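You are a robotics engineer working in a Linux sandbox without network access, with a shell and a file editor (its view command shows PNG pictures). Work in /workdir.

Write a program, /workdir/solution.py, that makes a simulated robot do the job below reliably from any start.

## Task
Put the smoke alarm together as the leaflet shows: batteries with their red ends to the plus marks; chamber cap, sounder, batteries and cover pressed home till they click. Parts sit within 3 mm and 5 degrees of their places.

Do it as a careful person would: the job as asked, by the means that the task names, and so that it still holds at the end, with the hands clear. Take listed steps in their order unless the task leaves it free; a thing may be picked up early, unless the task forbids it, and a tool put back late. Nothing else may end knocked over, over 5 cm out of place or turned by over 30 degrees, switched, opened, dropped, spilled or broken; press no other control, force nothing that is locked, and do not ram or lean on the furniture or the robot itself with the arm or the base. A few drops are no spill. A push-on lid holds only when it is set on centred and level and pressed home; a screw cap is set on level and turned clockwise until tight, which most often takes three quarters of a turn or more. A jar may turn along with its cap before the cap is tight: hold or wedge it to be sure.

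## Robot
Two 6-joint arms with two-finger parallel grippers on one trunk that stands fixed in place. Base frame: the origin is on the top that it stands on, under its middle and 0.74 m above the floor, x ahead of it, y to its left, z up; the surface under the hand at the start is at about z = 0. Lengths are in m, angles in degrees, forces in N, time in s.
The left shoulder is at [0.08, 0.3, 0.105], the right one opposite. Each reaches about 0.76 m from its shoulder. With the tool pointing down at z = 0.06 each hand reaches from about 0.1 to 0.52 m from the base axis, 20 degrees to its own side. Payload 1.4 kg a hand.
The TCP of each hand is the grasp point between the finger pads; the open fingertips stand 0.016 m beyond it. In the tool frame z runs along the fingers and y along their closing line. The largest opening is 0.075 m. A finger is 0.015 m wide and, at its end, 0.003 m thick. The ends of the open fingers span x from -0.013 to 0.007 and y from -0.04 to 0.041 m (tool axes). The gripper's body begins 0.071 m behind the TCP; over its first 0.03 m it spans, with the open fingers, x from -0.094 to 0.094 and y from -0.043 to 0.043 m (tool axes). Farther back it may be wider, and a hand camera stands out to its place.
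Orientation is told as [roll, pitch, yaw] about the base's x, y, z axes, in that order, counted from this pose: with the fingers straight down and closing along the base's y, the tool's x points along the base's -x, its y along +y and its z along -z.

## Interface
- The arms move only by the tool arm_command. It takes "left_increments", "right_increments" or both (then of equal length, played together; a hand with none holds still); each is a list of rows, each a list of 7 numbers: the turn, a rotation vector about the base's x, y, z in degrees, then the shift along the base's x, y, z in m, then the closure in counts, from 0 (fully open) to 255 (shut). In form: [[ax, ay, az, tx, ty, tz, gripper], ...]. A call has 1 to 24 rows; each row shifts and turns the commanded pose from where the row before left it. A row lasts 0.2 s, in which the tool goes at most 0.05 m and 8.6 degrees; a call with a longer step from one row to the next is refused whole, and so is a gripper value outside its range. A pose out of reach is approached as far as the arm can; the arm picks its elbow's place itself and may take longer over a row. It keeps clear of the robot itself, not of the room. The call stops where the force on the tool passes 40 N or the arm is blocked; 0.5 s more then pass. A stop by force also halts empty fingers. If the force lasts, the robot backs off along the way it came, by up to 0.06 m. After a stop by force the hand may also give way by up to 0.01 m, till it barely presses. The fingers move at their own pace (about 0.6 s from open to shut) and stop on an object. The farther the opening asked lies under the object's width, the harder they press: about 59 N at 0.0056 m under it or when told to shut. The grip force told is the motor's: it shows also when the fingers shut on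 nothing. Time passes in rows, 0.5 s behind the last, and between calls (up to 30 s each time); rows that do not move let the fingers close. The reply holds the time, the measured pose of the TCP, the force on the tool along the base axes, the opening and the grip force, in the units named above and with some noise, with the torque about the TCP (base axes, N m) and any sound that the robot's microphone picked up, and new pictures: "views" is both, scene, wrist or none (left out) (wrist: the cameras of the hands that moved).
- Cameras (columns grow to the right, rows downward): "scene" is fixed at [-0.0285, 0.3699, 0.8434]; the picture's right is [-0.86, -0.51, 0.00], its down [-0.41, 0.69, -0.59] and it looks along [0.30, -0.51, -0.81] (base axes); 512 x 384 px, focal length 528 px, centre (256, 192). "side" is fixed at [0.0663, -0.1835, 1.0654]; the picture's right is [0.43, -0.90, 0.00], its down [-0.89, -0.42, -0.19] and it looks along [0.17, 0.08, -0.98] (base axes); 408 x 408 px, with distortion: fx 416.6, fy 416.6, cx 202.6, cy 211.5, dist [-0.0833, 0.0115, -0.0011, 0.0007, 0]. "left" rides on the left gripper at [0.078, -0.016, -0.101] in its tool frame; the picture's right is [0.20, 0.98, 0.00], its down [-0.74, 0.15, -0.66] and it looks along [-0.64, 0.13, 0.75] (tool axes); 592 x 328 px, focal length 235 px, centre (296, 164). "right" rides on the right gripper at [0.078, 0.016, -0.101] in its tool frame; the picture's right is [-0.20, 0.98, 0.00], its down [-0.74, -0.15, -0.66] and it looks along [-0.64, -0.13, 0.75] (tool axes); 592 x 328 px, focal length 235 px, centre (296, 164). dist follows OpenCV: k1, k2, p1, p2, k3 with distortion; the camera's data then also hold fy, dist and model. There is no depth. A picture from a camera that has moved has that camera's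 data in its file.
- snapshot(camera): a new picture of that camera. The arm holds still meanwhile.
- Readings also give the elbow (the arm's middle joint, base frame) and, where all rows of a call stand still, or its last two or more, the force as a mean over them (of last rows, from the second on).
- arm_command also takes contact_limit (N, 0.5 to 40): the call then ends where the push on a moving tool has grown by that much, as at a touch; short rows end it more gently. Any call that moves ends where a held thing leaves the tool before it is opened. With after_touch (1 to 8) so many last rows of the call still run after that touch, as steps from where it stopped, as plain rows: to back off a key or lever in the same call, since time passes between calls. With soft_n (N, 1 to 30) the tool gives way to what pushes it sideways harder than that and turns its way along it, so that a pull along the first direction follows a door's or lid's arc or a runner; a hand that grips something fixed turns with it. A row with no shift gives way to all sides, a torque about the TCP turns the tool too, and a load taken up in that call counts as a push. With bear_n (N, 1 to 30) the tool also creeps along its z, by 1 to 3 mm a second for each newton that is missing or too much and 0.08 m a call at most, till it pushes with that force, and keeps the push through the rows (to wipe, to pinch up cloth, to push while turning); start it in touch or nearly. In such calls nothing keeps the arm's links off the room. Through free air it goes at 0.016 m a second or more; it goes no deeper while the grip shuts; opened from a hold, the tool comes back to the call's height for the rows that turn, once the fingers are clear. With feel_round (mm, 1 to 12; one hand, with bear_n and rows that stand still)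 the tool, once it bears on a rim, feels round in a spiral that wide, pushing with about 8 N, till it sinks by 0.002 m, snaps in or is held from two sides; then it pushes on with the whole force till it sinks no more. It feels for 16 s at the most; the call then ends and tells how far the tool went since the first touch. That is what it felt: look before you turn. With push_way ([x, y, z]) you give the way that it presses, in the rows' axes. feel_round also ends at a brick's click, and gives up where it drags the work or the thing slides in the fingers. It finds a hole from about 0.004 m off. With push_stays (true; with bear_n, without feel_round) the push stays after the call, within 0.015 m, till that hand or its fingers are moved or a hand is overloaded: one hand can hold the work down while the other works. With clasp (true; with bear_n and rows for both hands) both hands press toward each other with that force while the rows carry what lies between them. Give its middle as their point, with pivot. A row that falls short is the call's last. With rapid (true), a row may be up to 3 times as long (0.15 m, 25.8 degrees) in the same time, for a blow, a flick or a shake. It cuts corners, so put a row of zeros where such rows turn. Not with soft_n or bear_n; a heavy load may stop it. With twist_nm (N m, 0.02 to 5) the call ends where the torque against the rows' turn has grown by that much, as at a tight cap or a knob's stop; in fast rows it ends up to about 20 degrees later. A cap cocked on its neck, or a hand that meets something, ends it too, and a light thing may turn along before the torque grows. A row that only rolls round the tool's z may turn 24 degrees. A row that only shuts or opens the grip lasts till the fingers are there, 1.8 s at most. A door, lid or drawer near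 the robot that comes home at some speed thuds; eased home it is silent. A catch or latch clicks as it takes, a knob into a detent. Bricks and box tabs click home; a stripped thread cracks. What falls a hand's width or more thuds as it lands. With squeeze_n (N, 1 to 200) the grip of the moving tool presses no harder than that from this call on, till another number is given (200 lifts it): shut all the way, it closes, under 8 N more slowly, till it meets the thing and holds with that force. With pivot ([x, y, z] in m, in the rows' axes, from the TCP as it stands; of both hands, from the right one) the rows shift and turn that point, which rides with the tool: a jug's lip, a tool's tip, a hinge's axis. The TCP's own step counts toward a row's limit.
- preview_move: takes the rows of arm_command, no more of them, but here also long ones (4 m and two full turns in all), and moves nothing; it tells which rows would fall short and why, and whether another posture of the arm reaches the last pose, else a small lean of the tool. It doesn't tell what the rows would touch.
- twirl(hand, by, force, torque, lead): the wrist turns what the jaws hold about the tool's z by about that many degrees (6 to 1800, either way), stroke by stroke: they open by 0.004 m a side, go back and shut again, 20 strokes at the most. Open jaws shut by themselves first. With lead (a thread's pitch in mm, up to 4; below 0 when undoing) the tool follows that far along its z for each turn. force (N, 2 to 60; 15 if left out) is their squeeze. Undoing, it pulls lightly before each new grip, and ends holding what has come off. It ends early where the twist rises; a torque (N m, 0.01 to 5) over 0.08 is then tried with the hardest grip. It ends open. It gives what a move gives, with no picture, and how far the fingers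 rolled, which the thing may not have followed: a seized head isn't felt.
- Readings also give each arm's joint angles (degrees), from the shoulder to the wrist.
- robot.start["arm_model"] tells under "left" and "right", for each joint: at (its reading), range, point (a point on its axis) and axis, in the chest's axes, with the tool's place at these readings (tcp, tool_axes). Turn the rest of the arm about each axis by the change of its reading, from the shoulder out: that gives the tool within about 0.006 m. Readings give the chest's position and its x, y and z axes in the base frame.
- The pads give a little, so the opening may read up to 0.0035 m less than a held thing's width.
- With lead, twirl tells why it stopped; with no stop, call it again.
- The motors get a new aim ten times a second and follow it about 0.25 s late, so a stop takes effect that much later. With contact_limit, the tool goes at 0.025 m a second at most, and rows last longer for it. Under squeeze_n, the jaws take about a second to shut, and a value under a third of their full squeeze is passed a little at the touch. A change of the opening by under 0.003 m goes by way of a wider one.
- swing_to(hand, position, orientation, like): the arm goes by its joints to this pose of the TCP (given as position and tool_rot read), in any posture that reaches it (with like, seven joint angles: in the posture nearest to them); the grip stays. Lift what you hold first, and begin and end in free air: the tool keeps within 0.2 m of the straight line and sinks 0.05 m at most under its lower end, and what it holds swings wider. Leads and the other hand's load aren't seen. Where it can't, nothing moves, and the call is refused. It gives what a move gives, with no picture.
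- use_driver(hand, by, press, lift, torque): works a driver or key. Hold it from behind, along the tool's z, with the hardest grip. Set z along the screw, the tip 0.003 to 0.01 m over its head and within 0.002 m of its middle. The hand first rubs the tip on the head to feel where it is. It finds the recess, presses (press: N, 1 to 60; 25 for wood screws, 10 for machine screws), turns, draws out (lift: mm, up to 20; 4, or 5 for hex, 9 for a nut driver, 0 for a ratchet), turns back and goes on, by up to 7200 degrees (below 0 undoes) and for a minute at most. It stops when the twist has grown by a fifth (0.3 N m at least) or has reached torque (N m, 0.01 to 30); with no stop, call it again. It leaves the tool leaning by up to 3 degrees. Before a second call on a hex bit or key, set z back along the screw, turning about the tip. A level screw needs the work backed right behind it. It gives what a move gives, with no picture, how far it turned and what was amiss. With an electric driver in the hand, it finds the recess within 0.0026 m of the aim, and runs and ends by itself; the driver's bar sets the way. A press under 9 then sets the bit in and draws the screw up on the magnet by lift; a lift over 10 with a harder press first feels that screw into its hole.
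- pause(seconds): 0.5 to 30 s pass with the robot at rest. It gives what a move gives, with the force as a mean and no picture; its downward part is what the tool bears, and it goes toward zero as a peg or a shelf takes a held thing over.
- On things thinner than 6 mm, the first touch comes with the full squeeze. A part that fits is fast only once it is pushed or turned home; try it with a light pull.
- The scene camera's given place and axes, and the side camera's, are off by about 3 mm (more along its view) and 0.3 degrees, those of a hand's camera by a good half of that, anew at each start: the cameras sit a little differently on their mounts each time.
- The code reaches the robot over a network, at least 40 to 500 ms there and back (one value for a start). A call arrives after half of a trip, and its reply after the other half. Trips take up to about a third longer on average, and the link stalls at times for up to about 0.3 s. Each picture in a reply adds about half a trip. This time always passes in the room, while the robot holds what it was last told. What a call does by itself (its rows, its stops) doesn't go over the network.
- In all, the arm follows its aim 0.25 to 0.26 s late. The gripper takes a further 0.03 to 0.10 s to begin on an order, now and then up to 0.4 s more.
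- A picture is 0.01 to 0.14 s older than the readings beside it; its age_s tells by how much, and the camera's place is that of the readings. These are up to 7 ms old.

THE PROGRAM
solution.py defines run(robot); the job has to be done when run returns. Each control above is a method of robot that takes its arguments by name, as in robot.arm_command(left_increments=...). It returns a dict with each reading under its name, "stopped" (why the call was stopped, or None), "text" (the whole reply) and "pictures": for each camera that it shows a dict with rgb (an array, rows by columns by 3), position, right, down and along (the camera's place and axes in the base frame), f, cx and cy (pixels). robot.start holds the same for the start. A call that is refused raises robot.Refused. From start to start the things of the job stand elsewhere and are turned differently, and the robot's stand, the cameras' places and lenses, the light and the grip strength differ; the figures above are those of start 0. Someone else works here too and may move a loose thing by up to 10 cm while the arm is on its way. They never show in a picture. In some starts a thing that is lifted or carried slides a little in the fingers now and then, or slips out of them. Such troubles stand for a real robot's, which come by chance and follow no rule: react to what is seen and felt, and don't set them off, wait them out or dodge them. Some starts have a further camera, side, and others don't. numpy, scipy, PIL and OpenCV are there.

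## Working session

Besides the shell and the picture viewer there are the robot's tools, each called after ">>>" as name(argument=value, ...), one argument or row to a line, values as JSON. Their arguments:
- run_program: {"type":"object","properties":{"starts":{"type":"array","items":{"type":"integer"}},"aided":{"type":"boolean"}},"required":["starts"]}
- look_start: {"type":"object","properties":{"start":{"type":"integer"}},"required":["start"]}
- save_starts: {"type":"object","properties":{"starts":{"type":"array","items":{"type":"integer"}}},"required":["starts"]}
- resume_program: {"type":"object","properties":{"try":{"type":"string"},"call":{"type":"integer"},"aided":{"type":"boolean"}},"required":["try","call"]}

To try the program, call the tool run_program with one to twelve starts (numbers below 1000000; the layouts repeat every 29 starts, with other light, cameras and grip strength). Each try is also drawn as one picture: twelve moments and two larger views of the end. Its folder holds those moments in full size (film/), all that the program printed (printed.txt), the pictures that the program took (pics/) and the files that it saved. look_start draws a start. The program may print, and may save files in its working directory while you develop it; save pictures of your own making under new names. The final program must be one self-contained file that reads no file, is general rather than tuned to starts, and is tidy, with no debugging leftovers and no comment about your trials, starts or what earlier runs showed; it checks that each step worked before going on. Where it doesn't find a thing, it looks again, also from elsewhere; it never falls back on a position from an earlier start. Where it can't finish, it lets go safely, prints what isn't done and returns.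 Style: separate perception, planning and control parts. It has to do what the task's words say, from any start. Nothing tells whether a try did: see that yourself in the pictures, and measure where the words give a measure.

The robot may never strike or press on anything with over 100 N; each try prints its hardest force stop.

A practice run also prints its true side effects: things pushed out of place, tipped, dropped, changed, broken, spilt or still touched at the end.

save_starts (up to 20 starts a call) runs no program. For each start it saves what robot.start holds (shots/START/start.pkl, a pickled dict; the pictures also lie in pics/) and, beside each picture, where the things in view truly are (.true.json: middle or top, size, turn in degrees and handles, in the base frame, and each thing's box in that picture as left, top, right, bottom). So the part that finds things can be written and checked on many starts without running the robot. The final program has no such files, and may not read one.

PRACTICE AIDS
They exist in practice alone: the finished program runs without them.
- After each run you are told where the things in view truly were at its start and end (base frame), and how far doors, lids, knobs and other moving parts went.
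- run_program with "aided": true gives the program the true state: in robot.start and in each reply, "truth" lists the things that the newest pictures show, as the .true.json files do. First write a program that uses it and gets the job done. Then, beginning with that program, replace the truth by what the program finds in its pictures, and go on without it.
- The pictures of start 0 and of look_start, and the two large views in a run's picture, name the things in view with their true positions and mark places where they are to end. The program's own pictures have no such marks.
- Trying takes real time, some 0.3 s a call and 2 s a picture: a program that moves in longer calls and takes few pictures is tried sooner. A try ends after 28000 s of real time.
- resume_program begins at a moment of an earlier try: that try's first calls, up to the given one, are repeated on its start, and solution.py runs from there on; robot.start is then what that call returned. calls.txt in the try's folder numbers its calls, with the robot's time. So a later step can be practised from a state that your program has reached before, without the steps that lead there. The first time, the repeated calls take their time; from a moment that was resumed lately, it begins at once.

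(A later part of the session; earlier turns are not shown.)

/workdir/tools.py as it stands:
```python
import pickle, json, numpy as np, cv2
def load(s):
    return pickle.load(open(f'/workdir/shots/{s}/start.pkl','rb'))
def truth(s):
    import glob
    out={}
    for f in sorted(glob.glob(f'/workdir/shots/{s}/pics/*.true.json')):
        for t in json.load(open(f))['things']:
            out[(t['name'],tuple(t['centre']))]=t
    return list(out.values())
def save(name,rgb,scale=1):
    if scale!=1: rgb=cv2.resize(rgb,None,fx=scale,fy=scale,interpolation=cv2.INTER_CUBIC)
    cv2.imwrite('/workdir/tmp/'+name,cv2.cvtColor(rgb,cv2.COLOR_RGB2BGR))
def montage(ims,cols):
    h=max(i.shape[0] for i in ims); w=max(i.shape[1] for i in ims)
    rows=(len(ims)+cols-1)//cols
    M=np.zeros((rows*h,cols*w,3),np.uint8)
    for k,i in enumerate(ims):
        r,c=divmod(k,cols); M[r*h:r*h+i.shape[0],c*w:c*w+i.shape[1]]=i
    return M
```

```bash
cd /workdir; cat src/d_planning.py
```

```text
from c_perception import *  # BUILD-DROP


# =============================================================================
# Planning
# =============================================================================

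CRUISE = 58.0
NO_LOAD = np.zeros((0, 4))


class Item:
    """A loose thing and what is known of it.

    T is its pose, or None while that is unknown; doubt tells how far off that may be, and
    trust how well the pictures bear it out. Misses are places where it was sought in vain,
    failures are postures in which it could not be taken up or put in.
    """

    def __init__(self, thing):
        self.thing, self.T, self.trust, self.doubt = thing, None, 0.0, np.inf
        self.fitted, self.misses, self.failures = False, [], []

    def lose(self, last_pose):
        self.T, self.trust = None, 0.0
        self.misses.append(last_pose)

    def seen(self, T, trust, doubt):
        if self.T is not None and self.thing.round:
            T = standing(*T[:2, 3], heading(self.T[:3, X]), T[Z, 3])
        self.T, self.trust, self.doubt = T, trust, doubt


class Bench:
    """What is known of the room."""

    def __init__(self, arms):
        self.arms, self.base, self.leaflet = arms, None, None
        self.items = [Item(part) for part, _, _ in STEPS] + [Item(BATTERY_REST)]

    def take_stock(self, views):
        """Brings the leaflet and the loose items up to date with new views."""
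        views = [view.behind(ROBOT_FEET + placed(self.assembly().solids, self.base)) for view in views]
        if self.leaflet is None:
            self.leaflet = find_leaflet(views, self.base)
        else:
            near = [view for view in views if view.doubt(apply(self.leaflet, SHEET[:3, 3])) < 9]
            T, share = fit(near, LEAFLET, self.leaflet, (5, 5, 0.01, 0.01, 0.01, 1.5), (8, 5, 3, 2))
            self.leaflet = T if share > 0.7 else self.leaflet
        for view in views:
            self.match_up(view.behind([self.easel()]))

    def match_up(self, view):
        """Pairs the things that a view shows with the loose items, moving those that were believed elsewhere."""
        loose = [item for item in self.items if not item.fitted and all(item is not arm.item for arm in self.arms)]
        due = [item for item in loose if item.T is not None and view.sees(apply(item.T, item.thing.corners)).mean() > 0.8]
        strays = []
        for thing, T, rating in find_things(view, self.base, [item.thing for item in loose]):
            doubt = view.doubt(T[:3, 3])
            near = [item for item in loose if item.thing is thing and item.T is not None
                    and distance(item.T, T) < 12 + doubt + item.doubt]
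            if near:
                item = min(near, key=lambda item: distance(item.T, T))
                loose.remove(item)
                item.seen(T if doubt < item.doubt + 2 else item.T, max(rating, item.trust), min(doubt, item.doubt))
            else:
                strays.append((thing, T, rating, doubt))
        for item in set(due) & set(loose):
            item.trust -= 0.3
        for thing, T, rating, doubt in strays:
            item = min((item for item in loose if item.thing is thing), key=lambda item: item.trust)
            if rating > item.trust and (doubt < 7 or all(distance(T, miss) > 20 for miss in item.misses)):
                loose.remove(item)
                item.seen(T, rating, doubt)

    def fitted(self):
        return [item for item in self.items if item.fitted]

    def assembly(self):
        """The base with all that has been fitted to it, as one thing."""
        members = [(BASE, np.eye(4))] + [(item.thing, inv(self.base) @ item.T) for item in self.fitted()]
        return Thing("alarm", [solid for thing, T in members for solid in placed(thing.solids, T)],
                     lambda eye: np.vstack([moved(thing.outline(apply(inv(T), eye)), T)
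                                            for thing, T in members if thing in (BASE, CIRCUIT)]))

    def seat(self, host, place):
        return next((item.T for item in self.fitted() if item.thing is host), self.base) @ shift(*place)

    def easel(self):
        """The leaflet's easel, or all the room that it may take up while it has not been seen."""
        return ANY_EASEL.at(self.base) if self.leaflet is None else LEAFLET.solids[0].at(self.leaflet)

    def solids(self, without=None):
        """The base and all items."""
        return placed(BASE.solids, self.base) + [solid for item in self.items if item is not without and item.T is not None
                                                 for solid in placed(item.thing.solids, item.T)]

    def clearance(self, arm, joints, opening=None, load=None, without=None):
        """The gap between an arm and everything else, with the other arm parked, for each row of joint angles."""
        opening = arm.opening if opening is None else opening
        centres, radii, links = arm.balls(joints, opening, load)
        gaps = centres[..., Z] - radii + np.where(radii < 12, 10, 0)
        for solid, margin in zip(placed(WALLS, self.base) + [self.easel()], (0, np.where(links < 2, -20, 0), 10)):
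            gaps = np.minimum(gaps, solid.clearance(centres) - radii - margin)
        gaps, hand, big = np.minimum(gaps.min(-1), 2 * guard_room(joints, opening) - 3), links >= 2, radii > 11
        low, high = centres[..., hand, :].reshape(-1, 3).min(0) - 90, centres[..., hand, :].reshape(-1, 3).max(0) + 90
        for solids, balls in ((ROBOT_FEET, ~big), (self.solids(without), hand)):
            for solid in solids:
                if (solid.corners.max(0) > low).all() and (solid.corners.min(0) < high).all():
                    gaps = np.minimum(gaps, (solid.clearance(centres[..., balls, :]) - radii[balls]).min(-1))
        other = next(other for other in self.arms if other is not arm)
        theirs, sizes, _ = other.balls(other.home, OPENING, NO_LOAD)
        apart = norm(centres[..., radii > 9, None, :] - theirs[sizes > 9], axis=-1) - radii[radii > 9, None] - sizes[sizes > 9]
        return np.minimum(gaps, apart.min((-1, -2)) - 20)


def load_balls(part, T):
    """Balls that cover the underside of a part at T."""
    corners = np.vstack([solid.corners for solid in part.solids])
    grid = np.mgrid[-72:73:18, -72:73:18].reshape(2, -1).T
    inner = np.c_[grid, np.ones(len(grid))]
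    inner = inner[np.min([solid.clearance(inner) for solid in part.solids], 0) < 0]
    rim = corners[corners[:, Z] < 2]
    return np.vstack([np.c_[apply(T, inner + (0, 0, 9.5)), np.full(len(inner), 10.5)], np.c_[apply(T, rim), np.zeros(len(rim))]])


def between(start, end, step=2.5):
    count = int(np.abs((end - start) * (1, 1, 1, 0.7, 0.7, 0.35)).max() / step) + 1
    return start + (end - start) * np.linspace(0, 1, count + 1)[:, None]


def leaning(arm, tools, most=30):
    """Joint angles for tool poses, each leaning outward as little as brings it within reach."""
    tools = np.asarray(tools)
    across = turn(Z, heading(apply(tools, -np.array(TCP_OFFSET)) - shoulder(arm.side)))[..., :3, Y]
    joints = arm.solve(tools)
    for lean in range(3, most + 1, 3):
        short = joint_room(joints) <= 4
        if short.any():
            joints = np.where(short[..., None], arm.solve(nudged(tools, np.concatenate([0 * across, -lean * across], -1))), joints)
    return joints


def underside(arm, joints):
    """The height of the lowest point of the hand and its load."""
    centres, radii, links = arm.balls(joints)
    return (centres[..., Z] - radii)[..., links >= 2].min(-1)


def withdrawn(arm, joints, radius, height):
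    """The joint angles with the hand drawn in to the radius and its underside up to the height, or None."""
    T = arm.tool_at(joints)
    way = (apply(T, -np.array(TCP_OFFSET)) - shoulder(arm.side)) * (1, 1, 0)
    T = shift(*way * min(0, radius / norm(way) - 1)) @ T
    for _ in range(2):
        T = shift(z=max(0, height - underside(arm, joints))) @ T
        joints = leaning(arm, T)
        if joint_room(joints) < 1:
            return None
    return joints


def headroom(bench, arm, joints, margin):
    """Waypoints from a posture straight up, as far as it takes for the hand to be well clear."""
    column = leaning(arm, shift(z=np.arange(0, 127, 6)) @ arm.tool_at(joints))
    column[0] = joints
    column = column[np.cumprod(np.r_[1, joint_room(column[1:]) > 1]) > 0]
    gaps = bench.clearance(arm, column)
    column, gaps = (array[np.cumprod(gaps > min(gaps[0] - 3, 3)) > 0] for array in (column, gaps))
    merit = np.minimum(gaps, margin + 2) + np.minimum(underside(arm, column) - CRUISE, 0)
    return column[:np.argmax(merit > merit.max() - 1) + 1]


def crossing(bench, arm, ends, margin):
    """Joint waypoints between two postures, over anything loose and as direct as is safe."""
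    gaps, heights, known = bench.clearance(arm, ends), underside(arm, ends), {}

    def free(a, b):
        key = (a.tobytes(), b.tobytes())
        if key not in known:
            path = between(a, b)
            away = np.abs(path[:, None] - ends).max(-1)
            known[key] = ((underside(arm, path) >= np.minimum(CRUISE - 2, (heights - 2 + away).min(-1))).all()
                          and (bench.clearance(arm, path) >= np.minimum(margin, (gaps - 2 + 0.3 * away).min(-1))).all())
        return known[key]

    def way_out(joints, radius, height):
        via = withdrawn(arm, joints, radius, height)
        for corner in (joints, withdrawn(arm, joints, 999, height), withdrawn(arm, joints, radius, 0)):
            if via is not None and corner is not None and free(joints, corner) and free(corner, via):
                return [corner, via]

    options = [(radius, height) for radius in (999, 380, 320, 260, 210, 170) for height in (0, 66, 80, 100, 125, 155)]
    for radius, height in sorted(options, key=lambda option: option[1] + max(0, 400 - option[0]) / 3):
        out, back = way_out(ends[0], radius, height), way_out(ends[1], radius, height)
        if out and back:
            a, b = out[-1], back[-1]
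            for corner in (a, np.r_[a[0], b[1:]], np.r_[b[0], a[1:]]):
                if free(a, corner) and free(corner, b):
                    return out + [corner] + back[::-1]
    vias = np.random.default_rng(0).uniform((-40, -45, 60, 0, 90, -100), (110, 30, 150, 40, 90, 100), (400, 6))
    vias[:, 3] += 180 - vias[:, 1] - vias[:, 2] - 10
    vias = vias[joint_room(vias) > 3]
    vias = vias[bench.clearance(arm, vias) > margin]
    firsts, lasts = ([via for via in vias[np.argsort(norm(vias - end, axis=1))[:60]] if free(end, via)][:12] for end in ends)
    for a, b in sorted(((a, b) for a in firsts for b in lasts), key=lambda pair: norm(pair[0] - pair[1])):
        if free(a, b):
            return [a, b]
    raise Setback("there is no free way for the %s arm" % arm.name)


def plan_route(bench, arm, goal, margin):
    """Legs of joint waypoints from where the arm is to the goal: up, across and down."""
    up, down = headroom(bench, arm, arm.joints, margin), headroom(bench, arm, goal, margin)[::-1]
    corners = [up[-1]] + crossing(bench, arm, np.array([up[-1], down[0]]), margin) + [down[0]]
    legs = [up] + [np.array(pair) for pair in zip(corners, corners[1:])] + [down]
    return [leg for leg in legs if np.abs(leg[0] - leg[-1]).max() > 0.05]


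def viewpoints(bench, arm, target, distances, margin):
    """Reachable joint angles from which the wrist camera sees the target clear of the fingers."""
    bearing = heading(target - shoulder(arm.side))
    grid = np.meshgrid(np.arange(-100, 101, 25), (-10, 0, 15, 30, 45), distances, (-25, 0, 25))
    spin, pitch, distance, aside = (axis.ravel() for axis in grid)
    R = turn(Z, bearing) @ turn(Y, -pitch) @ tool_down(spin)
    sight = (arm.mount @ turn(Y, aside) @ turn(X, 14))[:, :3, Z]
    tools = pose(R[:, :3, :3], target) @ pose(position=-arm.mount[:3, 3] - distance[:, None] * sight)
    joints = arm.solve(tools)
    joints = joints[joint_room(joints) > 5]
    joints = joints[underside(arm, joints) > CRUISE]
    return joints[bench.clearance(arm, joints) > margin] if len(joints) else joints


def next_viewpoint(arm, options, target, visited):
    """The option that shows the target well and differs most from the postures visited."""
    cameras = arm.tool_at(options) @ arm.mount
    merit = -0.25 * np.abs(norm(cameras[:, :3, 3] - target, axis=1) - (190 if arm.sightings else 250))
    merit -= 0.5 * np.abs(apply(inv(cameras), target)[:, X])
    if visited:
        merit += norm((options[:, None] - visited) * (1, 1, 1, 1, 1, 0.5), axis=-1).min(1)
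    else:
        merit -= 0.3 * np.abs(options[:, 5])
    return options[np.argmax(merit)]


def table_spots(bench):
    """Places all over the part of the table where loose things may lie."""
    spots = apply(bench.base, np.c_[scattered((-360, -560), (330, 560), 700), np.full(700, 8)])
    return spots[np.min([solid.clearance(spots) for solid in placed(BASE.solids, bench.base) + ROBOT_FEET + [bench.easel()]], 0) > 0]


def in_sight(bench, arm, joints, spots):
    """Which spots the wrist camera shows well from a posture."""
    tool = arm.tool_at(joints)
    local = apply(inv(tool @ arm.mount), spots)
    blockers = placed(hand_solids(OPENING), tool) + [BASE.solids[0].at(bench.base), bench.easel()] + ROBOT_FEET
    return ((np.abs(local[:, :2]) < local[:, Z:] * (1.05, 0.55)).all(1) & (norm(local, axis=1) < 450)
            & ~hidden(apply(tool, arm.mount[:3, 3]), spots, blockers, 8))


def lookout(bench, arm, spots, weights):
    """The posture from which the wrist camera shows most of the weighted spots."""
    random = np.random.default_rng(len(spots))
    targets = spots[np.argsort(-weights * random.random(len(spots)) / (200 + norm(spots - shoulder(arm.side), axis=1)))[:6]]
    options = [joints for target in targets for joints in random.permutation(viewpoints(bench, arm, target, (220, 280, 350), 18))[:15]]
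    if not options:
        raise Setback("there is no place left for the %s camera to look from" % arm.name)
    return max(options, key=lambda joints: weights @ in_sight(bench, arm, joints, spots))


def ease(bench, arm, item, tools, opening, slack=0):
    """How easily each tool pose is reached from above; -inf where it is out of the question."""
    merit = np.full(len(tools), -np.inf)
    joints = arm.solve(tools)
    for rise, lean in ((0, 0), (15, 6), (CRUISE, 30)):
        chosen = np.flatnonzero(merit > -np.inf if rise else joint_room(joints) > 3 - slack)
        if len(chosen):
            above = leaning(arm, shift(z=rise) @ tools[chosen], lean)
            gaps = bench.clearance(arm, np.nan_to_num(above), opening, NO_LOAD, item)
            rating = np.minimum(gaps, 7) + np.minimum(joint_room(joints[chosen]), 12) / 3 - 0.015 * np.abs(joints[chosen, 5])
            rating[(gaps < 1.5 - slack) | (joint_room(above) <= 3 - slack)] = -np.inf
            merit[chosen] = np.minimum(merit[chosen], rating) if rise else rating
    return merit


def best_spin(bench, arm, item, T, grip, rooms):
    """The merit, pose and opening with which a part at T is best taken up or let go."""
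    best = (-np.inf, T, 0)
    for room in rooms:
        opening, poses = min(grip.width + room, OPENING), T @ item.thing.spins
        merits = ease(bench, arm, item, poses @ grip.T, opening) - (rooms[0] - room) / 3
        for failed in item.failures:
            merits -= 12 * np.exp(-(norm(arm.solve(poses @ grip.T) - failed, axis=1) / 15) ** 2)
        k = np.argmax(np.nan_to_num(merits, nan=-np.inf))
        best = max(best, (merits[k], poses[k], opening), key=lambda choice: choice[0])
        if best[0] > 7:
            break
    return best


class Transfer:
    """A way for an arm to take an item from where it lies to a goal: its seat, or another place on the table."""

    def __init__(self, arm, item, grip, start, opening, merit, goal=None):
        self.arm, self.item, self.grip, self.start, self.opening = arm, item, grip, start, opening
        self.merit, self.goal, self.final = merit, goal, False


def plan_picks(bench, arm, item, T, rough):
    """The ways to take up an item that lies at T, best first."""
    picks = []
    for grip in item.thing.grips:
        if rough or not grip.rough:
            merit, start, opening = best_spin(bench, arm, item, T, grip, (24, 16, 10))
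            picks += [Transfer(arm, item, grip, start, opening, merit - grip.cost)] * bool(merit > -np.inf)
    return sorted(picks, key=lambda pick: -pick.merit)


def still_possible(bench, plan):
    """Whether a planned pick can be made where the item has turned out to lie."""
    return ease(bench, plan.arm, plan.item, (plan.item.T @ plan.grip.T)[None], plan.opening, slack=2)[0] > -np.inf


def plan_transfer(bench, picks, goal):
    """The best of the picks that also lets the item be put at the goal, or None."""
    best = None
    for pick in picks:
        if best is None or pick.merit + 11 > best.merit:
            merit, T, _ = best_spin(bench, pick.arm, pick.item, goal @ inv(pick.grip.swing), pick.grip, (7,))
            if merit > -np.inf and (best is None or pick.merit + merit > best.merit):
                best = Transfer(pick.arm, pick.item, pick.grip, pick.start, pick.opening, pick.merit + merit, T @ pick.grip.swing)
    return best


def free_spots(bench, arm, item):
    """Places on the table near the base with room for an item, those best in the arm's reach first."""
    x, y = (axis.ravel() for axis in np.meshgrid(np.arange(-280, 141, 35), np.arange(-420, 421, 35)))
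    spots = apply(bench.base, np.c_[x, y, np.full(len(x), 3)])
    room = np.min([solid.clearance(spots) for solid in bench.solids(item) + ROBOT_FEET + [bench.easel()]], 0) - item.thing.radius
    cost = (np.abs(norm((spots - shoulder(arm.side))[:, :2], axis=1) - 300) + 0.4 * norm(spots - item.T[:3, 3], axis=1)
            - 2 * np.minimum(room, 40))
    return [spot[:2] for spot, free in zip(spots[np.argsort(cost)], room[np.argsort(cost)]) if free > 15]


def plan_relay(bench, arm, item, seat):
    """A transfer by either arm to a place from which the given arm can take the item to its seat."""
    picks = [pick for carrier in bench.arms for pick in plan_picks(bench, carrier, item, item.T, True)]
    for pick in picks:
        pick.merit += 4 * (pick.arm is arm)
    picks = sorted(picks, key=lambda pick: -pick.merit)[:6]
    plans = []
    for spot in free_spots(bench, arm, item)[:30] if picks else []:
        for yaw in [0] if item.thing.round else range(0, 360, 45):
            T = standing(*spot, yaw)
            first = plan_transfer(bench, picks, T)
            second = first and plan_transfer(bench, plan_picks(bench, arm, item, T, False)[:3], seat)
            plans += [(first.merit + second.merit, first)] if second else []
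        if len(plans) > 1:
            break
    return max(plans, key=lambda plan: plan[0])[1] if plans else None


def plan_next(bench, arm, item, seat):
    """The transfer that takes an item to its seat or, failing that, nearer to it."""
    plan = plan_transfer(bench, plan_picks(bench, arm, item, item.T, False), seat)
    if plan:
        plan.final = True
    if plan is None or plan.merit < 0:
        plan = plan_relay(bench, arm, item, seat) or plan
    if plan is None:
        raise Setback("the %s is out of reach" % item.thing.name)
    return plan
```

```bash
cd /workdir; cat src/e_control.py devrun.py build.py lv.py src/notes.py
```

```text
from d_planning import *  # BUILD-DROP


# =============================================================================
# Control
# =============================================================================

# How far each joint stops short of its aim, moving down and moving up.
LEADS = np.array([(-0.15, -0.62, -0.36, -0.33, -0.33, -0.36), (0.15, 0.48, 0.36, 0.33, 0.33, 0.3)])
# The joints' stiffness, in N mm for each degree.
STIFFNESS = np.radians([80, 80, 80, 10, 10, 10]) * 1000


class Arm:
    """One arm: its calibration, and moves that make up for its joints' friction and softness."""

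    def __init__(self, robot, name):
        self.robot, self.name, self.side = robot, name, SIDES[name]
        self.errors, self.stand, self.mount = np.zeros(11), np.eye(4), nominal_mount(self.side)
        self.sightings, self.calibrated, self.clicks = [], False, 0
        self.closure = 0
        self.read(robot.start)
        self.hold(None, None)
        self.home, self.aim, self.strain = self.joints, self.joints, np.zeros(6)

    def read(self, reply):
        rotation = Rotation.from_euler("xyz", reply[self.name + "_tool_rot"], degrees=True).as_matrix()
        self.joints = inverse(self.side, pose(rotation, 1000 * np.array(reply[self.name + "_position"])) @ DOWN)
        self.opening = 1000 * reply[self.name + "_opening"]
        self.pictures = reply.get("pictures")
        self.force = np.array(reply[self.name + "_wrist_force"])  # BUILD-DROP
        self.clicks += any(text.startswith("heard") and ("snap" in text or "click" in text) for text in reply["text"].splitlines())

    @property
    def offsets(self):
        return self.errors[:6]

    def tool_at(self, joints):
        return self.stand @ forward(self.side, joints + self.offsets)

    @property
    def tool(self):
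        return self.tool_at(self.joints)

    def solve(self, tool):
        return inverse(self.side, inv(self.stand) @ tool) - self.offsets

    def balls(self, joints, opening=None, load=None):
        centres, radii, links = body_balls(self.side, joints + self.offsets, self.opening if opening is None else opening,
                                           self.load if load is None else load)
        return apply(self.stand, centres), radii, links

    def solids(self):
        return placed(arm_solids(self.side, self.joints + self.offsets, self.opening), self.stand)

    def send(self, aims, **options):
        """Plays a row for each aim. Returns False if the arm was stopped on the way."""
        aims = np.clip(aims, JOINT_LOW + 0.2, JOINT_HIGH - 0.2)
        for first in range(0, len(aims), 24):
            batch = aims[first:first + 24]
            tools = forward(self.side, np.vstack([self.aim, batch]))
            steps = gap(tools[:-1], tools[1:])
            rows = [[*map(float, step[3:]), *map(float, step[:3] / 1000), self.closure] for step in steps]
            try:
                reply = self.robot.arm_command(**{self.name + "_increments": rows}, **options)
            except self.robot.Refused as refusal:
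                raise Setback("a move of the %s arm was refused: %s" % (self.name, refusal))
            self.read(reply)
            if reply["stopped"] or any("out of reach" in key for key in reply):
                self.aim, self.strain = self.joints, np.zeros(6)
                return False
            self.aim = batch[-1]
            if self.emptied:
                raise Setback("the %s slipped out of the fingers" % self.item.thing.name)
        return True

    def spaced(self, waypoints, stride):
        """Aims along the waypoints, at most a stride apart at the tool and closer at both ends."""
        path = np.vstack([between(a, b, 0.5) for a, b in zip(waypoints, waypoints[1:])])
        tools = forward(self.side, path)
        steps = gap(tools[:-1], tools[1:])
        cost = np.maximum(norm(steps[:, :3], axis=1) / stride, norm(steps[:, 3:], axis=1) / 7.5)
        rows = np.r_[0, np.cumsum(cost)]
        marks = np.linspace(0, rows[-1], int(rows[-1]) + 2)[1:]
        if len(marks) > 1:
            marks = np.sort(np.r_[marks, marks[0] / 3, marks[-1] - marks[0] / 3])
        return np.transpose([np.interp(marks, rows, joint) for joint in path.T])

    def follow(self, legs):
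        """Moves along legs of joint waypoints, slowing down at the end of each."""
        if legs:
            legs = [np.array(leg) for leg in legs]
            legs[-1][-1] += np.where(legs[-1][-1] > legs[-1][-2], LEADS[1], LEADS[0])
            legs[0][0], self.strain = self.aim, np.zeros(6)
            if not self.send(np.vstack([self.spaced(leg, 30) for leg in legs])):
                raise Setback("the %s arm was stopped on its way" % self.name)

    def shortfall(self, tool):
        """The joint motion that takes the tool to a pose, leaving alone what is near enough."""
        way = self.solve(tool) - self.joints
        if not np.isfinite(way).all():
            raise Setback("out of the %s arm's reach" % self.name)
        way[3:] *= np.abs(way[3:]) > 0.3
        slopes = jacobian(self.side, self.joints + self.offsets)[:3, :3]
        way[:3] += np.linalg.solve(slopes, gap(self.tool_at(self.joints + way), tool)[:3])
        way[:3] *= np.abs(way[:3]) * norm(slopes, axis=0) > 0.25
        return way

    def step(self, tool, force=0, stride=10, **options):
        """One straight move toward a pose, pressing down with the force if the hand is held up.

        Each joint is aimed past its goal by what it lags and by what the force bends it.
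        """
        way, here = self.shortfall(tool), self.tool
        lag = np.clip(self.aim - self.strain - self.joints, 2 * LEADS[0] - 0.3, 2 * LEADS[1] + 0.3) * (not force)
        line_step = gap(here, self.tool_at(self.joints + way))
        count = int(max(norm(line_step[:3]) / stride, norm(line_step[3:]) / 5)) + 1
        stations = self.solve(nudged(here, line_step * np.linspace(0, 1, count + 1)[:, None]))
        if not np.isfinite(stations).all():
            raise Setback("out of the %s arm's reach" % self.name)
        ways = np.where(way != 0, np.diff(stations, axis=0), 0)
        self.strain = -force * np.degrees(jacobian(self.side, self.joints + self.offsets)[Z]) / STIFFNESS
        aims = self.strain + stations[1:] + np.where(
            ways > 0, np.maximum(LEADS[1], lag), np.where(ways < 0, np.minimum(LEADS[0], lag), lag))
        if not self.send(np.vstack([self.spaced([self.aim, aims[0]], 8), aims[1:], aims[-1]]), **options):
            raise Setback("the %s hand met something" % self.name)

    def settle(self, tool, tolerance=0.5, tries=6):
        for _ in range(tries):
            miss = gap(self.tool, tool)
            if max(norm(miss[:2]), abs(miss[2]) / 2, norm(miss[3:]) / 1.5) < tolerance:
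                break
            self.step(tool)

    def grip(self, opening, **options):
        closure = int(np.clip(255 * (1 - opening / OPENING), 0, 255))
        if closure != self.closure:
            self.closure = closure
            self.send([self.aim] * 3, **options)

    def hold(self, item, T):
        """Notes that the hand holds an item, at T in the tool's frame."""
        self.item, self.held, self.load = item, T, load_balls(item.thing, T) if item else NO_LOAD
        self.width = self.opening

    @property
    def emptied(self):
        return self.item is not None and self.opening < self.width - 4

    def rest(self):
        """Stands still for a moment and takes new readings."""
        self.read(self.robot.pause(seconds=0.8))

    def look(self):
        for _ in range(4):
            before = self.joints
            self.send([self.aim], views="wrist")
            if np.abs(self.joints - before).max() < 0.4:
                break
        return View(self.pictures[self.name], self.tool @ self.mount, placed(hand_solids(self.opening), self.tool))

    def anchor(self, camera):
        """Shifts the arm's model so that the camera is where it has been seen to be."""
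        self.stand = camera @ inv(self.tool @ self.mount) @ self.stand

    def calibrate_mount(self, views):
        """Finds the camera's place on the hand from pictures of the open fingers."""
        views = [View(view.picture, self.mount) for view in views]
        fingers, share = fit(views, OPEN_FINGERS, np.eye(4), (2, 2, 2, 0.1, 0.1, 0.1), (9, 6, 4, 2.5, 2))
        if share > 0.5:
            self.mount = inv(fingers) @ self.mount

    def calibrate_joints(self, base):
        """Fits joint offsets, and a shift and tilt of the whole arm, to all sightings of the base."""
        joints, seen = (np.array(column) for column in zip(*self.sightings))
        spreads = np.outer(norm(seen[:, :3, 3], axis=1) / 200, (0.6, 0.6, 0.6, 0.2, 0.2, 0.2))
        foot = shift(*shoulder(self.side))

        def misses(errors):
            self.errors, self.stand = errors, nudged(foot, np.r_[errors[6:], 0]) @ inv(foot)
            return np.r_[(gap(self.tool_at(joints) @ self.mount @ seen, base) / spreads).ravel(),
                         errors / (2, 2, 2, 4, 4, 4, 10, 10, 10, 0.8, 0.8)]

        misses(least_squares(misses, self.errors, loss="soft_l1").x)
"dev: logging proxy + truth helpers (truth is used for logging only)"
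import sys;sys.path.insert(0,'/workdir/src');sys.path.insert(0,'/workdir')
from dv import *
from f_job import *
import traceback
LOG=[]
TXT=open('dev.txt','w')
def say(*a): print(*a,file=TXT,flush=True)
class Proxy:
    def __init__(s,r,drop=()):
        s.r=r;s.start=dict(r.start);s.Refused=r.Refused;s.last=r.start;s.n=0;s.truth=r.start.get('truth');s.t=0
        s.start['pictures']={k:v for k,v in (r.start.get('pictures') or {}).items() if k not in drop}
    def __getattr__(s,name):
        def f(**k):
            s.n+=1
            d=getattr(s.r,name)(**k);s.last=d;s.t=d.get('t',s.t)
            if d.get('truth'): s.truth=d['truth']
            ex=[l for l in d['text'].split('\n') if l.strip() and not l.startswith(('left_','right_','chest','t:','stops so far')) and 'joints allow' not in l]
            if name!='snapshot' and (ex or d['stopped']): say('   !',s.n,name,d['stopped'],ex)
            return d
        return f
def dump(): pickle.dump(LOG,open('log.pkl','wb'))
import notes
ALL=dict(NAMES);ALL['battery rest']=BATTERY_REST
def hook(R,job):
    def near(th,T):
        c=[t for t in (R.truth or []) if ALL.get(t['name']) is th]
        return min(c,key=lambda t:norm(1000*np.array(t['centre'])-T[:3,3])) if c else None
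    def tr(th,T):
        t=near(th,T)
        return 'true %s yaw %s tilt %s'%(apply(inv(job.bench.base),1000*np.array(t['centre'])).round(1),t['yaw'],t['tilt']) if t else ''
    def stock():
        o=[]
        for it in job.bench.items:
            if it.fitted: continue
            nm=it.thing.name.split()[-1]
            if it.T is None: o.append(nm+':None');continue
            t=near(it.thing,it.T)
            e='%d'%norm(1000*np.array(t['centre'][:2])-it.T[:2,3]) if t else '?'
            if t and not it.thing.round and it.thing is not BATTERY_REST: e+='/%d'%wrapped(t['yaw']+90-heading(it.T[:3,0]))
            o.append('%s:%s(t%.1f,d%.0f)'%(nm,e,it.trust,it.doubt))
        t=[t for t in (R.truth or []) if t['name']=='leaflet']
        L=job.bench.leaflet
        o.append('leaflet:'+('None' if L is None else '%d'%norm(1000*np.array(t[0]['centre'][:2])-L[:2,3]) if t else '?'))
        return ' '.join(o)
    def keep(tag,name,v,T,**k): LOG.append(dict(tag=tag,name=name,pic=v.picture,C=v.T,blockers=[(s.corners.astype(np.float32),s.planes.astype(np.float32)) for s in v.blockers],T=T,n=R.n,base=job.bench.base,fitted=[(i.thing.name,i.T) for i in job.bench.fitted()],truth=R.truth,**k))
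    def f(tag,*a):
        if tag=='look':
            it,v,T,sh=a;say(R.n,'look',it.thing.name,gap(it.T,T),'%.2f'%sh,tr(it.thing,T) if it.fitted else '');keep(tag,it.thing.name,v,T,guess=it.T,share=sh,seated=it.fitted)
        elif tag=='hold':
            arm,v,T,sh=a;say(R.n,' hold',gap(arm.held,T),'%.2f'%sh,'at',T[:3,3],'open %.1f'%arm.opening,tr(arm.item.thing,arm.tool@T));keep(tag,arm.item.thing.name,v,T,guess=arm.held,mount=arm.mount,opening=arm.opening,share=sh)
        elif tag=='bearings':
            arm,v,C=a;say(R.n,' bearings',None if C is None else gap(arm.tool,C@inv(arm.mount)));keep(tag,arm.item and arm.item.thing.name,v,C)
        elif tag=='stock':
            say(R.n,'stock',a[0],stock())
            for v in a[1:]: keep('stock',a[0],v,None)
        elif tag=='plan':
            p=a[0];B=inv(job.bench.base);say(R.n,'t=%.0f cpu=%.0f'%(R.t,time.process_time()),'PLAN',p.arm.name,p.item.thing.name,'final' if p.final else 'RELAY','from',apply(B,p.start[:3,3]).round(),'to',apply(B,p.goal[:3,3]).round(),'merit %.1f open %d tips'%(p.merit,p.opening),p.grip.tips,'cost',p.grip.cost)
        elif len(a)==2 and isinstance(a[0],Arm):
            arm,goal=a;B=inv(job.bench.base);P=B@arm.tool@arm.held;G=B@goal;say(R.n,'  ',tag,gap(G,P),'F',arm.force)
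        else: say(R.n,tag,*a)
    notes.HOOK[0]=f
import b_things,io
THINGS={k:v for k,v in vars(b_things).items() if isinstance(v,Thing)}
def checkpoint(job,R,extra=None):
    class P(pickle.Pickler):
        def persistent_id(s,o):
            if o is R: return 'R'
            if isinstance(o,Thing): return next((k for k,v in THINGS.items() if v is o),None)
    for a in job.bench.arms: a.pictures=None
    P(open(f'state_{R.n}.pkl','wb')).dump((job,extra,list(R.start['pictures'])));say('checkpoint',R.n)
def restore(path,R):
    class U(pickle.Unpickler):
        def persistent_load(s,k): return R if k=='R' else THINGS[k]
    job,extra,cams=U(open('/workdir/runs/'+path,'rb')).load()
    R.n=int(path.split('_')[-1][:-4]);R.start['pictures']=dict.fromkeys(cams);return job,extra
def report(job,R):
    t=R.snapshot(camera='scene').get('truth') or []
    say('TRUE',*['%s%s y%d t%d z%s;'%(x['name'].split()[-1],apply(inv(job.bench.base),1000*np.array(x['centre'])).round(),x['yaw'],x['tilt'],np.round(1000*np.array(x['foot_top_z']))) for x in t if x['name'] in NAMES and norm(1000*np.array(x['centre'])[:2]-job.bench.base[:2,3])<80])
def drive(robot,resume=None,drop=()):
    R=Proxy(robot,drop);job=None
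    try:
        if resume: job,k0=restore(resume,R);hook(R,job)
        else: job=Job(R);hook(R,job);k0=0;job.prepare()
        for k,st in list(enumerate(STEPS))[k0:]:
            k==7 and report(job,R);checkpoint(job,R,k);say('=====',st[0].name);job.install(*st)
        say('DONE')
    except Exception: say(traceback.format_exc());print('FAILED',traceback.format_exc().splitlines()[-1])
    try: job.finish();report(job,R);say('END calls',R.n,'t',R.t,'cpu',time.process_time())
    except Exception: say(traceback.format_exc())
    finally: dump()
"concatenates src into one file: python3 build.py [out]"
import sys,glob,re
out=[]
for f in sorted(glob.glob('/workdir/src/[a-f]_*.py')):
    lines=[l for l in open(f).read().split('\n') if 'BUILD-DROP' not in l and not l.strip().startswith('note(')]
    out.append('\n'.join(lines).strip('\n'))
text='\n\n\n'.join(out)+'\n'
compile(text,'solution','exec')
open(sys.argv[1] if len(sys.argv)>1 else '/workdir/solution.py','w').write(text)
print(len(text.split('\n')),'lines; longest',max(map(len,text.split('\n'))))
from dv import *
def views(run):
    L=pickle.load(open(f'/workdir/runs/{run}/log.pkl','rb'))
    for l in L: l['v']=View(l['pic'],l['C'],[Solid(c,None,p) for c,p in l['blockers']])
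    return L
TH={t.name:t for t in NAMES.values()}
def crop(l,box=(200,60,420,260),s=3,ov=True):
    it=[]
    if ov and l['tag'] in('look','hold'): it=[(TH[l['name']],l['T'])]
    return overlay(l['v'],it,s,box)
"dev only: lines with note( are dropped by build.py"
HOOK=[None]
def note(*a):
    if HOOK[0]: HOOK[0](*a)
```

```bash
cd /workdir; grep -v "lower\|press\|bearings\| hold" runs/019_start4/dev.txt | cut -c1-220 | head -120
```

```text
6 stock first board:8/0(t0.7,d14) screen:5(t0.7,d12) cap:6(t0.8,d12) sounder:7(t0.8,d12) plunger:8(t0.8,d15) battery:6/1(t0.8,d12) battery:6/0(t0.6,d13) cover:11(t0.9,d17) rest:7(t0.8,d16) leaflet:9
checkpoint 6
===== circuit board
15 calibrated right [  0.27  -0.95   0.2   -6.46   1.27  -2.57 -33.75   6.17  -0.34  -0.52  -0.09]
15 t=36 cpu=18 PLAN right circuit board final from [161. 206.   0.] to [-0.  0. 31.] merit 14.1 open 55 tips [  0. -32.  12.] cost 6.0
19 stock hover board:5/0(t0.8,d4) screen:5(t0.7,d12) cap:8(t0.8,d8) sounder:8(t0.8,d9) plunger:6(t0.8,d4) battery:6/1(t0.8,d12) battery:7/1(t0.8,d5) cover:11(t0.9,d17) rest:7(t0.8,d16) leaflet:7
19 look circuit board [-3.94  0.68  4.95  0.72 -0.21  0.44] 0.91 
21 look circuit board [ 0.65  0.83  0.4   0.43 -0.24 -0.39] 0.83 
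23 look circuit board [-0.5  -0.49 -0.52 -0.07 -0.02  0.14] 0.86 
45    seated [ 1.05 -2.02  7.84 -0.08 -0.42 -0.08] F [ 1.1 -2.   5.3]
54    seated [-0.29  1.46  8.81  0.22 -0.18  0.2 ] F [ 0.1 -0.6  5.7]
63    seated [ 1.27 -2.13  7.8  -0.31 -0.04 -0.21] F [ 1.3 -1.2  2.9]
71    seated [-1.93  1.08  8.75  0.32 -0.05 -0.02] F [0.7 0.  5.2]
80    seated [ 1.25  0.29  8.73  0.36 -0.11 -0.44] F [ 0.1 -0.1  5.2]
91    seated [ 0.7  -1.86  2.1   0.1  -0.26 -0.06] F [ 0.4 -0.3  4.3]
94 look circuit board [ 0.39 -0.52  0.79  0.08 -0.26  0.29] 0.81 true [ 7.8 -1.8 43. ] yaw -89.0 tilt 0
checkpoint 94
===== insect screen
94 t=143 cpu=32 PLAN right insect screen final from [-174.  104.   -0.] to [  1. -33.  38.] merit 17.8 open 62 tips [0. 0. 2.] cost 0.0
98 stock hover screen:8(t0.8,d4) cap:8(t0.8,d8) sounder:8(t0.8,d9) plunger:6(t0.8,d4) battery:6/1(t0.8,d12) battery:7/1(t0.8,d5) cover:11(t0.9,d17) rest:7(t0.8,d16) leaflet:?
98 look insect screen [ 0.17  0.27  0.64 -0.04  0.14  0.  ] 0.96 
100 look insect screen [-0.35  0.6   0.06  0.26  0.01 -0.  ] 0.99 
102 look insect screen [-0.17 -0.18  0.33 -0.09  0.07  0.  ] 1.00 
124    seated [ 0.25 -0.81  1.33 -0.28 -0.02 -0.05] F [1.7 0.9 3.8]
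127 look insect screen [0. 0. 0. 0. 0. 0.] 0.00 true [  8.9 -35.8  42. ] yaw -26.0 tilt 0
checkpoint 127
===== chamber cap
127 t=190 cpu=37 PLAN right chamber cap final from [ 25. 277.  -0.] to [  0. -33.  48.] merit 15.4 open 62 tips [0.  0.  3.5] cost 0.0
130 stock hover cap:14(t0.8,d4) sounder:15(t0.8,d4) plunger:6(t0.8,d4) battery:6/1(t0.8,d12) battery:14/-179(t0.8,d5) cover:11(t0.9,d17) rest:?(t0.8,d16) leaflet:7
130 look chamber cap [ 2.74 -1.7   5.17 -0.    0.   -0.  ] 0.91 
132 look chamber cap [ 0.22 -0.32  0.02 -0.03 -0.02  0.  ] 0.89 
134 look chamber cap [-0.21  0.36 -0.62  0.09 -0.04  0.  ] 0.83 
   ! 161 arm_command None ['heard: snap']
164    seated [-0.03  0.16 -0.38  0.1   0.18  0.  ] F [0.3 0.4 2. ]
167 look chamber cap [-0.01  0.28 -0.77  0.38  0.37  0.  ] 0.82 true [  7.9 -35.8  53. ] yaw 85.0 tilt 0
checkpoint 167
===== sounder
167 t=246 cpu=41 PLAN right sounder final from [  3. 348.  -0.] to [ 0. 31. 34.] merit 9.4 open 54 tips [0. 0. 4.] cost 6.0
170 stock hover sounder:15(t0.8,d4) plunger:6(t0.8,d4) battery:6/1(t0.8,d12) battery:14/-179(t0.8,d5) cover:11(t0.9,d17) rest:?(t0.8,d16) leaflet:?
170 look sounder [-1.15 -5.64  7.11  0.41  0.17  0.  ] 1.00 
172 look sounder [ 2.62 -1.   -0.05  0.59  0.12 -0.  ] 0.99 
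174 look sounder [ 0.5   0.21  0.45  0.54  0.09 -0.  ] 0.95 
   ! 190 arm_command None ['heard: snap']
197    seated [ 0.4  -0.07  0.49  0.16  0.14 -0.35] F [-0.1  0.   2.1]
200 look sounder [ 0.26 -0.02  0.21  0.17  0.03  0.  ] 1.00 true [ 8.8 29.2 40. ] yaw 135.0 tilt 0
checkpoint 200
===== plunger
200 t=297 cpu=47 PLAN right plunger final from [139. 118.   0.] to [ 0. -1. 38.] merit 18.0 open 40 tips [ 0.  0. 22.] cost 3.0
204 stock hover plunger:8(t0.8,d4) battery:6/1(t0.8,d12) battery:14/-179(t0.8,d5) cover:11(t0.9,d17) rest:7(t0.8,d16) leaflet:7
204 look plunger [-0.51 -0.09  1.66  0.06 -0.13 -0.  ] 1.00 
206 look plunger [-0.99 -0.34  0.6   0.37 -0.    0.  ] 1.00 
208 look plunger [ 0.95  0.49 -0.34 -0.21  0.06 -0.  ] 0.96 
224    seated [ 0.57  0.72  0.34  0.28  0.02 -0.3 ] F [0.4 1.  1.5]
227 look plunger [ 0.57  1.05 -2.4   0.28  0.1   0.  ] 0.84 true [ 8.8 -3.8 58. ] yaw 99.0 tilt 0
checkpoint 227
===== battery
227 t=333 cpu=51 PLAN right battery final from [-39. 132.  -0.] to [44.  1. 30.] merit 15.9 open 38 tips [0.  0.  2.5] cost 0.0
230 stock hover battery:6/1(t0.8,d12) battery:10/-1(t0.8,d4) cover:11(t0.9,d17) rest:7(t0.8,d16) leaflet:7
230 Setback: the battery lies otherwise than thought
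231 t=340 cpu=52 PLAN right battery final from [-40. 148.  -0.] to [44.  1. 30.] merit 17.3 open 38 tips [0.  0.  2.5] cost 0.0
233 stock hover battery:6/1(t0.8,d12) battery:10/0(t0.8,d4) cover:11(t0.9,d17) rest:7(t0.8,d16) leaflet:7
233 look battery [ 0.33 -1.75  2.45 -0.09 -0.02  0.69] 0.92 
235 look battery [ 0.39  0.6  -0.96 -0.03 -0.01  0.03] 0.94 
237 look battery [ 0.08  0.4  -0.58 -0.15 -0.03 -0.  ] 0.94 
   ! 258 arm_command None ['heard: snap']
261    seated [-0.28 -0.1   2.07  0.22 -0.17  0.58] F [-0.1 -1.4  0.3]
264 look battery [-0.65 -1.24 -0.03  0.46 -0.02  0.46] 0.84 true [51.8 -2.7 37. ] yaw -90.0 tilt 3
checkpoint 264
===== battery
264 t=390 cpu=57 PLAN right battery final from [-192.   33.   -0.] to [-44.   1.  30.] merit 16.5 open 38 tips [0.  0.  2.5] cost 0.0
267 stock hover battery:9/0(t0.8,d4) cover:11(t0.9,d17) rest:8(t0.8,d7) leaflet:?
267 look battery [-0.22 -0.41  1.09 -0.05  0.12  0.65] 0.94 
269 look battery [ 0.32  0.52 -0.37 -0.02  0.06 -0.07] 0.94 
271 look battery [-0.33  0.52 -0.21 -0.04  0.09  0.29] 0.94 
   ! 276 arm_command stopped in row 10 (right hand): the held thing left the tool; the commanded pose is now the measured one ['stopped in row 10 (right hand): the held thing left the tool; the commanded pose is now the 
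276 Setback: the right arm was stopped on its way
280 t=416 cpu=62 PLAN right battery final from [-171.   29.   -0.] to [-44.   1.  30.] merit 8.6 open 38 tips [0.  0.  2.5] cost 3.0
282 stock hover battery:10/1(t0.8,d4) cover:11(t0.9,d17) rest:10(t0.8,d7) leaflet:?
282 look battery [-0.43  0.34  0.76 -0.    0.01  0.89] 0.97 
284 look battery [ 0.13  0.51  0.95 -0.03  0.12  0.08] 0.96 
286 look battery [-0.52  0.55 -0.65 -0.04  0.16  0.35] 0.96 
   ! 305 arm_command None ['heard: snap']
308    seated [-0.15 -1.36  1.45 -0.04 -0.16  0.37] F [-1.1 -1.6  1.2]
311 look battery [-0.39 -1.08  1.04 -0.26 -0.01 -0.17] 0.78 true [-36.2  -2.9  38. ] yaw -90.0 tilt 105
TRUE board[ 9. -4. 43.] y-90 t0 z[30. 56.]; screen[  9. -36.  42.] y-27 t0 z[37. 47.]; plunger[ 9. -4. 58.] y99 t0 z[36. 79.]; cap[  9. -36.  53.] y85 t0 z[47. 59.]; sounder[ 9. 28. 40.] y135 t0 z[32. 48.]; battery[52. -
checkpoint 312
===== cover
312 t=462 cpu=68 PLAN right cover final from [  57. -332.    0.] to [ 0. -0. 22.] merit 20.3 open 75 tips [ 0.  0. 42.] cost 0.0
316 stock hover cover:11(t0.6,d22) rest:6(t0.9,d5) leaflet:7
316 look cover [ 5.18 -5.93  7.07 -0.67 -0.83  0.  ] 0.97 
318 look cover [-0.12 -0.59  0.34 -0.08  0.11 -0.  ] 0.94 
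320 look cover [ 0.47  1.06 -0.5   0.1  -0.31  0.  ] 0.92 
   ! 337 arm_command None ['heard: snap']
343    seated [ 0.35  0.3   1.73  0.2  -0.14  0.18] F [-0.6  0.8  1.8]
346 look cover [ 0.43  0.17  1.52  0.22 -0.08 -0.  ] 0.98 true [ 7.8 -2.8 49. ] yaw -92.0 tilt 0
DONE
TRUE board[ 9. -4. 43.] y-90 t0 z[30. 56.]; screen[ 10. -36.  42.] y-27 t0 z[37. 47.]; plunger[ 8. -4. 58.] y98 t0 z[36. 79.]; cap[  9. -36.  53.] y85 t0 z[47. 59.]; sounder[ 9. 28. 40.] y135 t0 z[32. 48.]; battery[52. -
END calls 348 t 516.6 cpu 72.532725356
```

```bash
cd /workdir; cat dv.py | head -80; cat t8.py; ls runs/019_start4; tail -5 runs/019_start4/calls.txt
```

```text
"dev helpers"
import sys;sys.path.insert(0,'/workdir/src');sys.path.insert(0,'/workdir')
import pickle,json,time,glob
from c_perception import *
from tools import *
np.set_printoptions(precision=2,suppress=True,linewidth=200)
def readq(d,h):
    T=pose(Rotation.from_euler('xyz',d[h+'_tool_rot'],degrees=True).as_matrix()@DOWN[:3,:3],1000*np.array(d[h+'_position']))
    return inverse(SIDES[h],T)
def overlay(view,items,s=3,box=None,pad=20,gamma=.75):
    im=cv2.resize((255*(view.rgb/255)**gamma).astype(np.uint8),None,fx=s,fy=s,interpolation=cv2.INTER_CUBIC);U=[]
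    for th,T in items:
        o=visible_outline(view,th,T)
        if not len(o): continue
        uv=view.project(apply(T,o[:,:3]));U.append(uv)
        f,n,px=find_edges(view,moved(o,T),2);ok=f&(np.abs(((px-uv)*n).sum(1))<.7)
        for p,k in zip((uv+.5)*s-.5,ok): cv2.circle(im,(int(p[0]*16),int(p[1]*16)),16,(0,255,255) if k else (255,0,255),-1,cv2.LINE_AA,4)
    if box=='auto' and U:
        u=U[0];box=np.r_[np.maximum(u.min(0)-pad,0),u.max(0)+pad].astype(int)
    if box is not None and not isinstance(box,str): im=im[box[1]*s:box[3]*s,box[0]*s:box[2]*s]
    return im
NAMES={'circuit board':CIRCUIT,'insect screen':SCREEN,'chamber cap':CAP,'sounder':SOUNDER,'red test plunger':PLUNGER,'blue battery':BATTERY,'alarm cover':COVER}
def tpose(t):
    c=1000*np.array(t['centre']);return standing(c[0],c[1],t['yaw']+90,max(0,c[2]-500*t['size'][2]) if c[2]-500*t['size'][2]>2 else 0)
def tboard(tr):
    r=[t for t in tr if t['name']=='battery rest'][0]
    return standing(1000*r['centre'][0],1000*r['centre'][1],r['yaw']+90)@shift(56,185)
def bundle(groups,make,par,free,reaches=(4,3,2,2,2,2),sig=3.):
    """groups: list of dict(views,T,T0,spread,[arg]); make(par,arg)->Thing"""
    par=dict(par);p0=dict(par);probes=np.vstack([np.zeros(6),0.01*np.eye(6)])
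    for reach in reaches:
        H=np.eye(len(free))/sig**2;g=np.array([par[k]-p0[k] for k in free])/sig**2;R=[]
        ths={}
        def mk(k,arg):
            if (k,arg) not in ths:
                p=dict(par)
                if k: p[k]+=.01
                ths[k,arg]=make(p,arg)
            return ths[k,arg]
        for G in groups:
            th=mk(None,G.get('arg'));G['T'],G['share']=fit(G['views'],th,G['T0'],G['spread'],(reach,),G['T']);T=G['T']
            A=[];B=[];r=[]
            for v in G['views']:
                eye=apply(inv(T),v.eye);o=th.outline(eye);vis=~hidden(eye,o[:,:3],th.solids,-.6)&v.sees(apply(T,o[:,:3]))
                if not vis.any(): continue
                f,n,px=find_edges(v,moved(o,T),reach);f&=vis
                res=lambda TT,oo:((v.project(apply(TT,oo[f,:3]))-px[f])*n[f]).sum(-1)
                m=res(nudged(T,probes),o);r.append(m[0]);B.append((m[1:]-m[0])/.01)
                a=[]
                for k in free:
                    oo=mk(k,G.get('arg')).outline(eye);a.append((res(T,oo)-m[0])/.01 if len(oo)==len(o) else 0*m[0])
                A.append(np.array(a))
            if not r: continue
            A,B,r=np.hstack(A),np.hstack(B),np.hstack(r);w=1/(1+(5*r/reach)**2)/(.3*reach)**2;R.append(r)
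            S=np.diag(1/np.square(G['spread']));K=inv((B*w)@B.T+S);AB=(A*w)@B.T
            H+=(A*w)@A.T-AB@K@AB.T;g+=(A*w)@r-AB@K@((B*w)@r+S@gap(G['T0'],T))
        d=-np.linalg.solve(H,g)
        for k,x in zip(free,d): par[k]+=x
        print(reach,'med',np.median(np.abs(np.hstack(R))).round(3),'share',np.mean([G['share'] for G in groups]).round(2))
    print(', '.join(f'{k}={par[k]:.2f}({s:.2f})' for k,s in zip(free,np.sqrt(np.diag(inv(H))))))
    return par
"planner dry run over layouts: python3 t8.py s1 s2 ..."
from dv import *
from f_job import *
B=pickle.load(open('tmp/boards.pkl','rb'))
ALL=dict(NAMES);ALL['battery rest']=BATTERY_REST
class Rb: pass
def setup(s):
    r=Rb();r.start=load(s);job=Job(r);b=job.bench;b.base=B[s][0];b.leaflet=B[s][1]
    for t in truth(s):
        if t['name']=='leaflet': b.leaflet=standing(1000*t['centre'][0],1000*t['centre'][1],t['yaw']+90)
        if t['name'] in ALL:
            it=next((i for i in b.items if i.thing is ALL[t['name']] and i.T is None),None)
            if it: it.T=tpose(t)
    for a in b.arms: a.home=a.joints=a.solve(shift(*shoulder(a.side)[:2])@turn(Z,-15*a.side)@shift(150,0,130)@DOWN)
    return job,b,min(b.arms,key=lambda a:norm(shoulder(a.side)-b.base[:3,3]))
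def go(b,a,q):
    plan_route(b,a,q,14);a.joints=q
def dry(s):
    job,b,m=setup(s);out=[];t0=time.time()
    for part,host,place in STEPS:
        seat=b.seat(host,place)
        its=[i for i in b.items if i.thing is part and not i.fitted and i.T is not None]
        if not its: out.append('no '+part.name);continue
        it=min(its,key=lambda i:distance(i.T,seat))
        try:
            for k in range(4):
                p=plan_next(b,m,it,seat);a=p.arm
                out.append('%s%s:%.0f'%(part.name.split()[-1][:3],'' if p.final else '>RELAY-'+a.name,p.merit))
                a.opening=p.opening;go(b,a,leaning(a,shift(z=CRUISE+4-p.grip.tips[Z])@p.start@p.grip.T))
                a.joints=leaning(a,shift(z=18)@p.start@p.grip.T);a.opening=p.grip.width;it.T=None;a.hold(it,inv(p.grip.T)@p.grip.swing)
                if p.final:
                    hv=leaning(a,shift(z=np.arange(part.lead_in+12,95,4))@p.goal@inv(p.grip.swing)@p.grip.T);go(b,a,hv[np.argmax(b.clearance(a,hv)>7)])
                else: go(b,a,leaning(a,shift(z=14)@p.goal@inv(p.grip.swing)@p.grip.T))
                a.hold(None,None);it.T=p.goal;a.joints=leaning(a,shift(z=part.height+12-p.grip.tips[Z])@p.goal@inv(p.grip.swing)@p.grip.T)
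                if a is not m: go(b,a,a.home)
                if p.final: break
        except Setback as e: out.append('!!! %s %s'%(e,it.T[:3,3] if it.T is not None else ''));a.hold(None,None)
        it.T=seat;it.fitted=True
    print(s,m.name,'%.0fs'%(time.time()-t0),*out,flush=True)
if __name__=='__main__':
    for s in sys.argv[1:]: dry(int(s))
calls.txt
dev.txt
film
film.png
log.pkl
pics
printed.txt
solution.py
state_127.pkl
state_167.pkl
state_200.pkl
state_227.pkl
state_264.pkl
state_312.pkl
state_6.pkl
state_94.pkl
344 510.2 s arm_command
345 512.2 s arm_command
346 513.0 s arm_command
347 516.6 s arm_command
348 516.7 s snapshot
```

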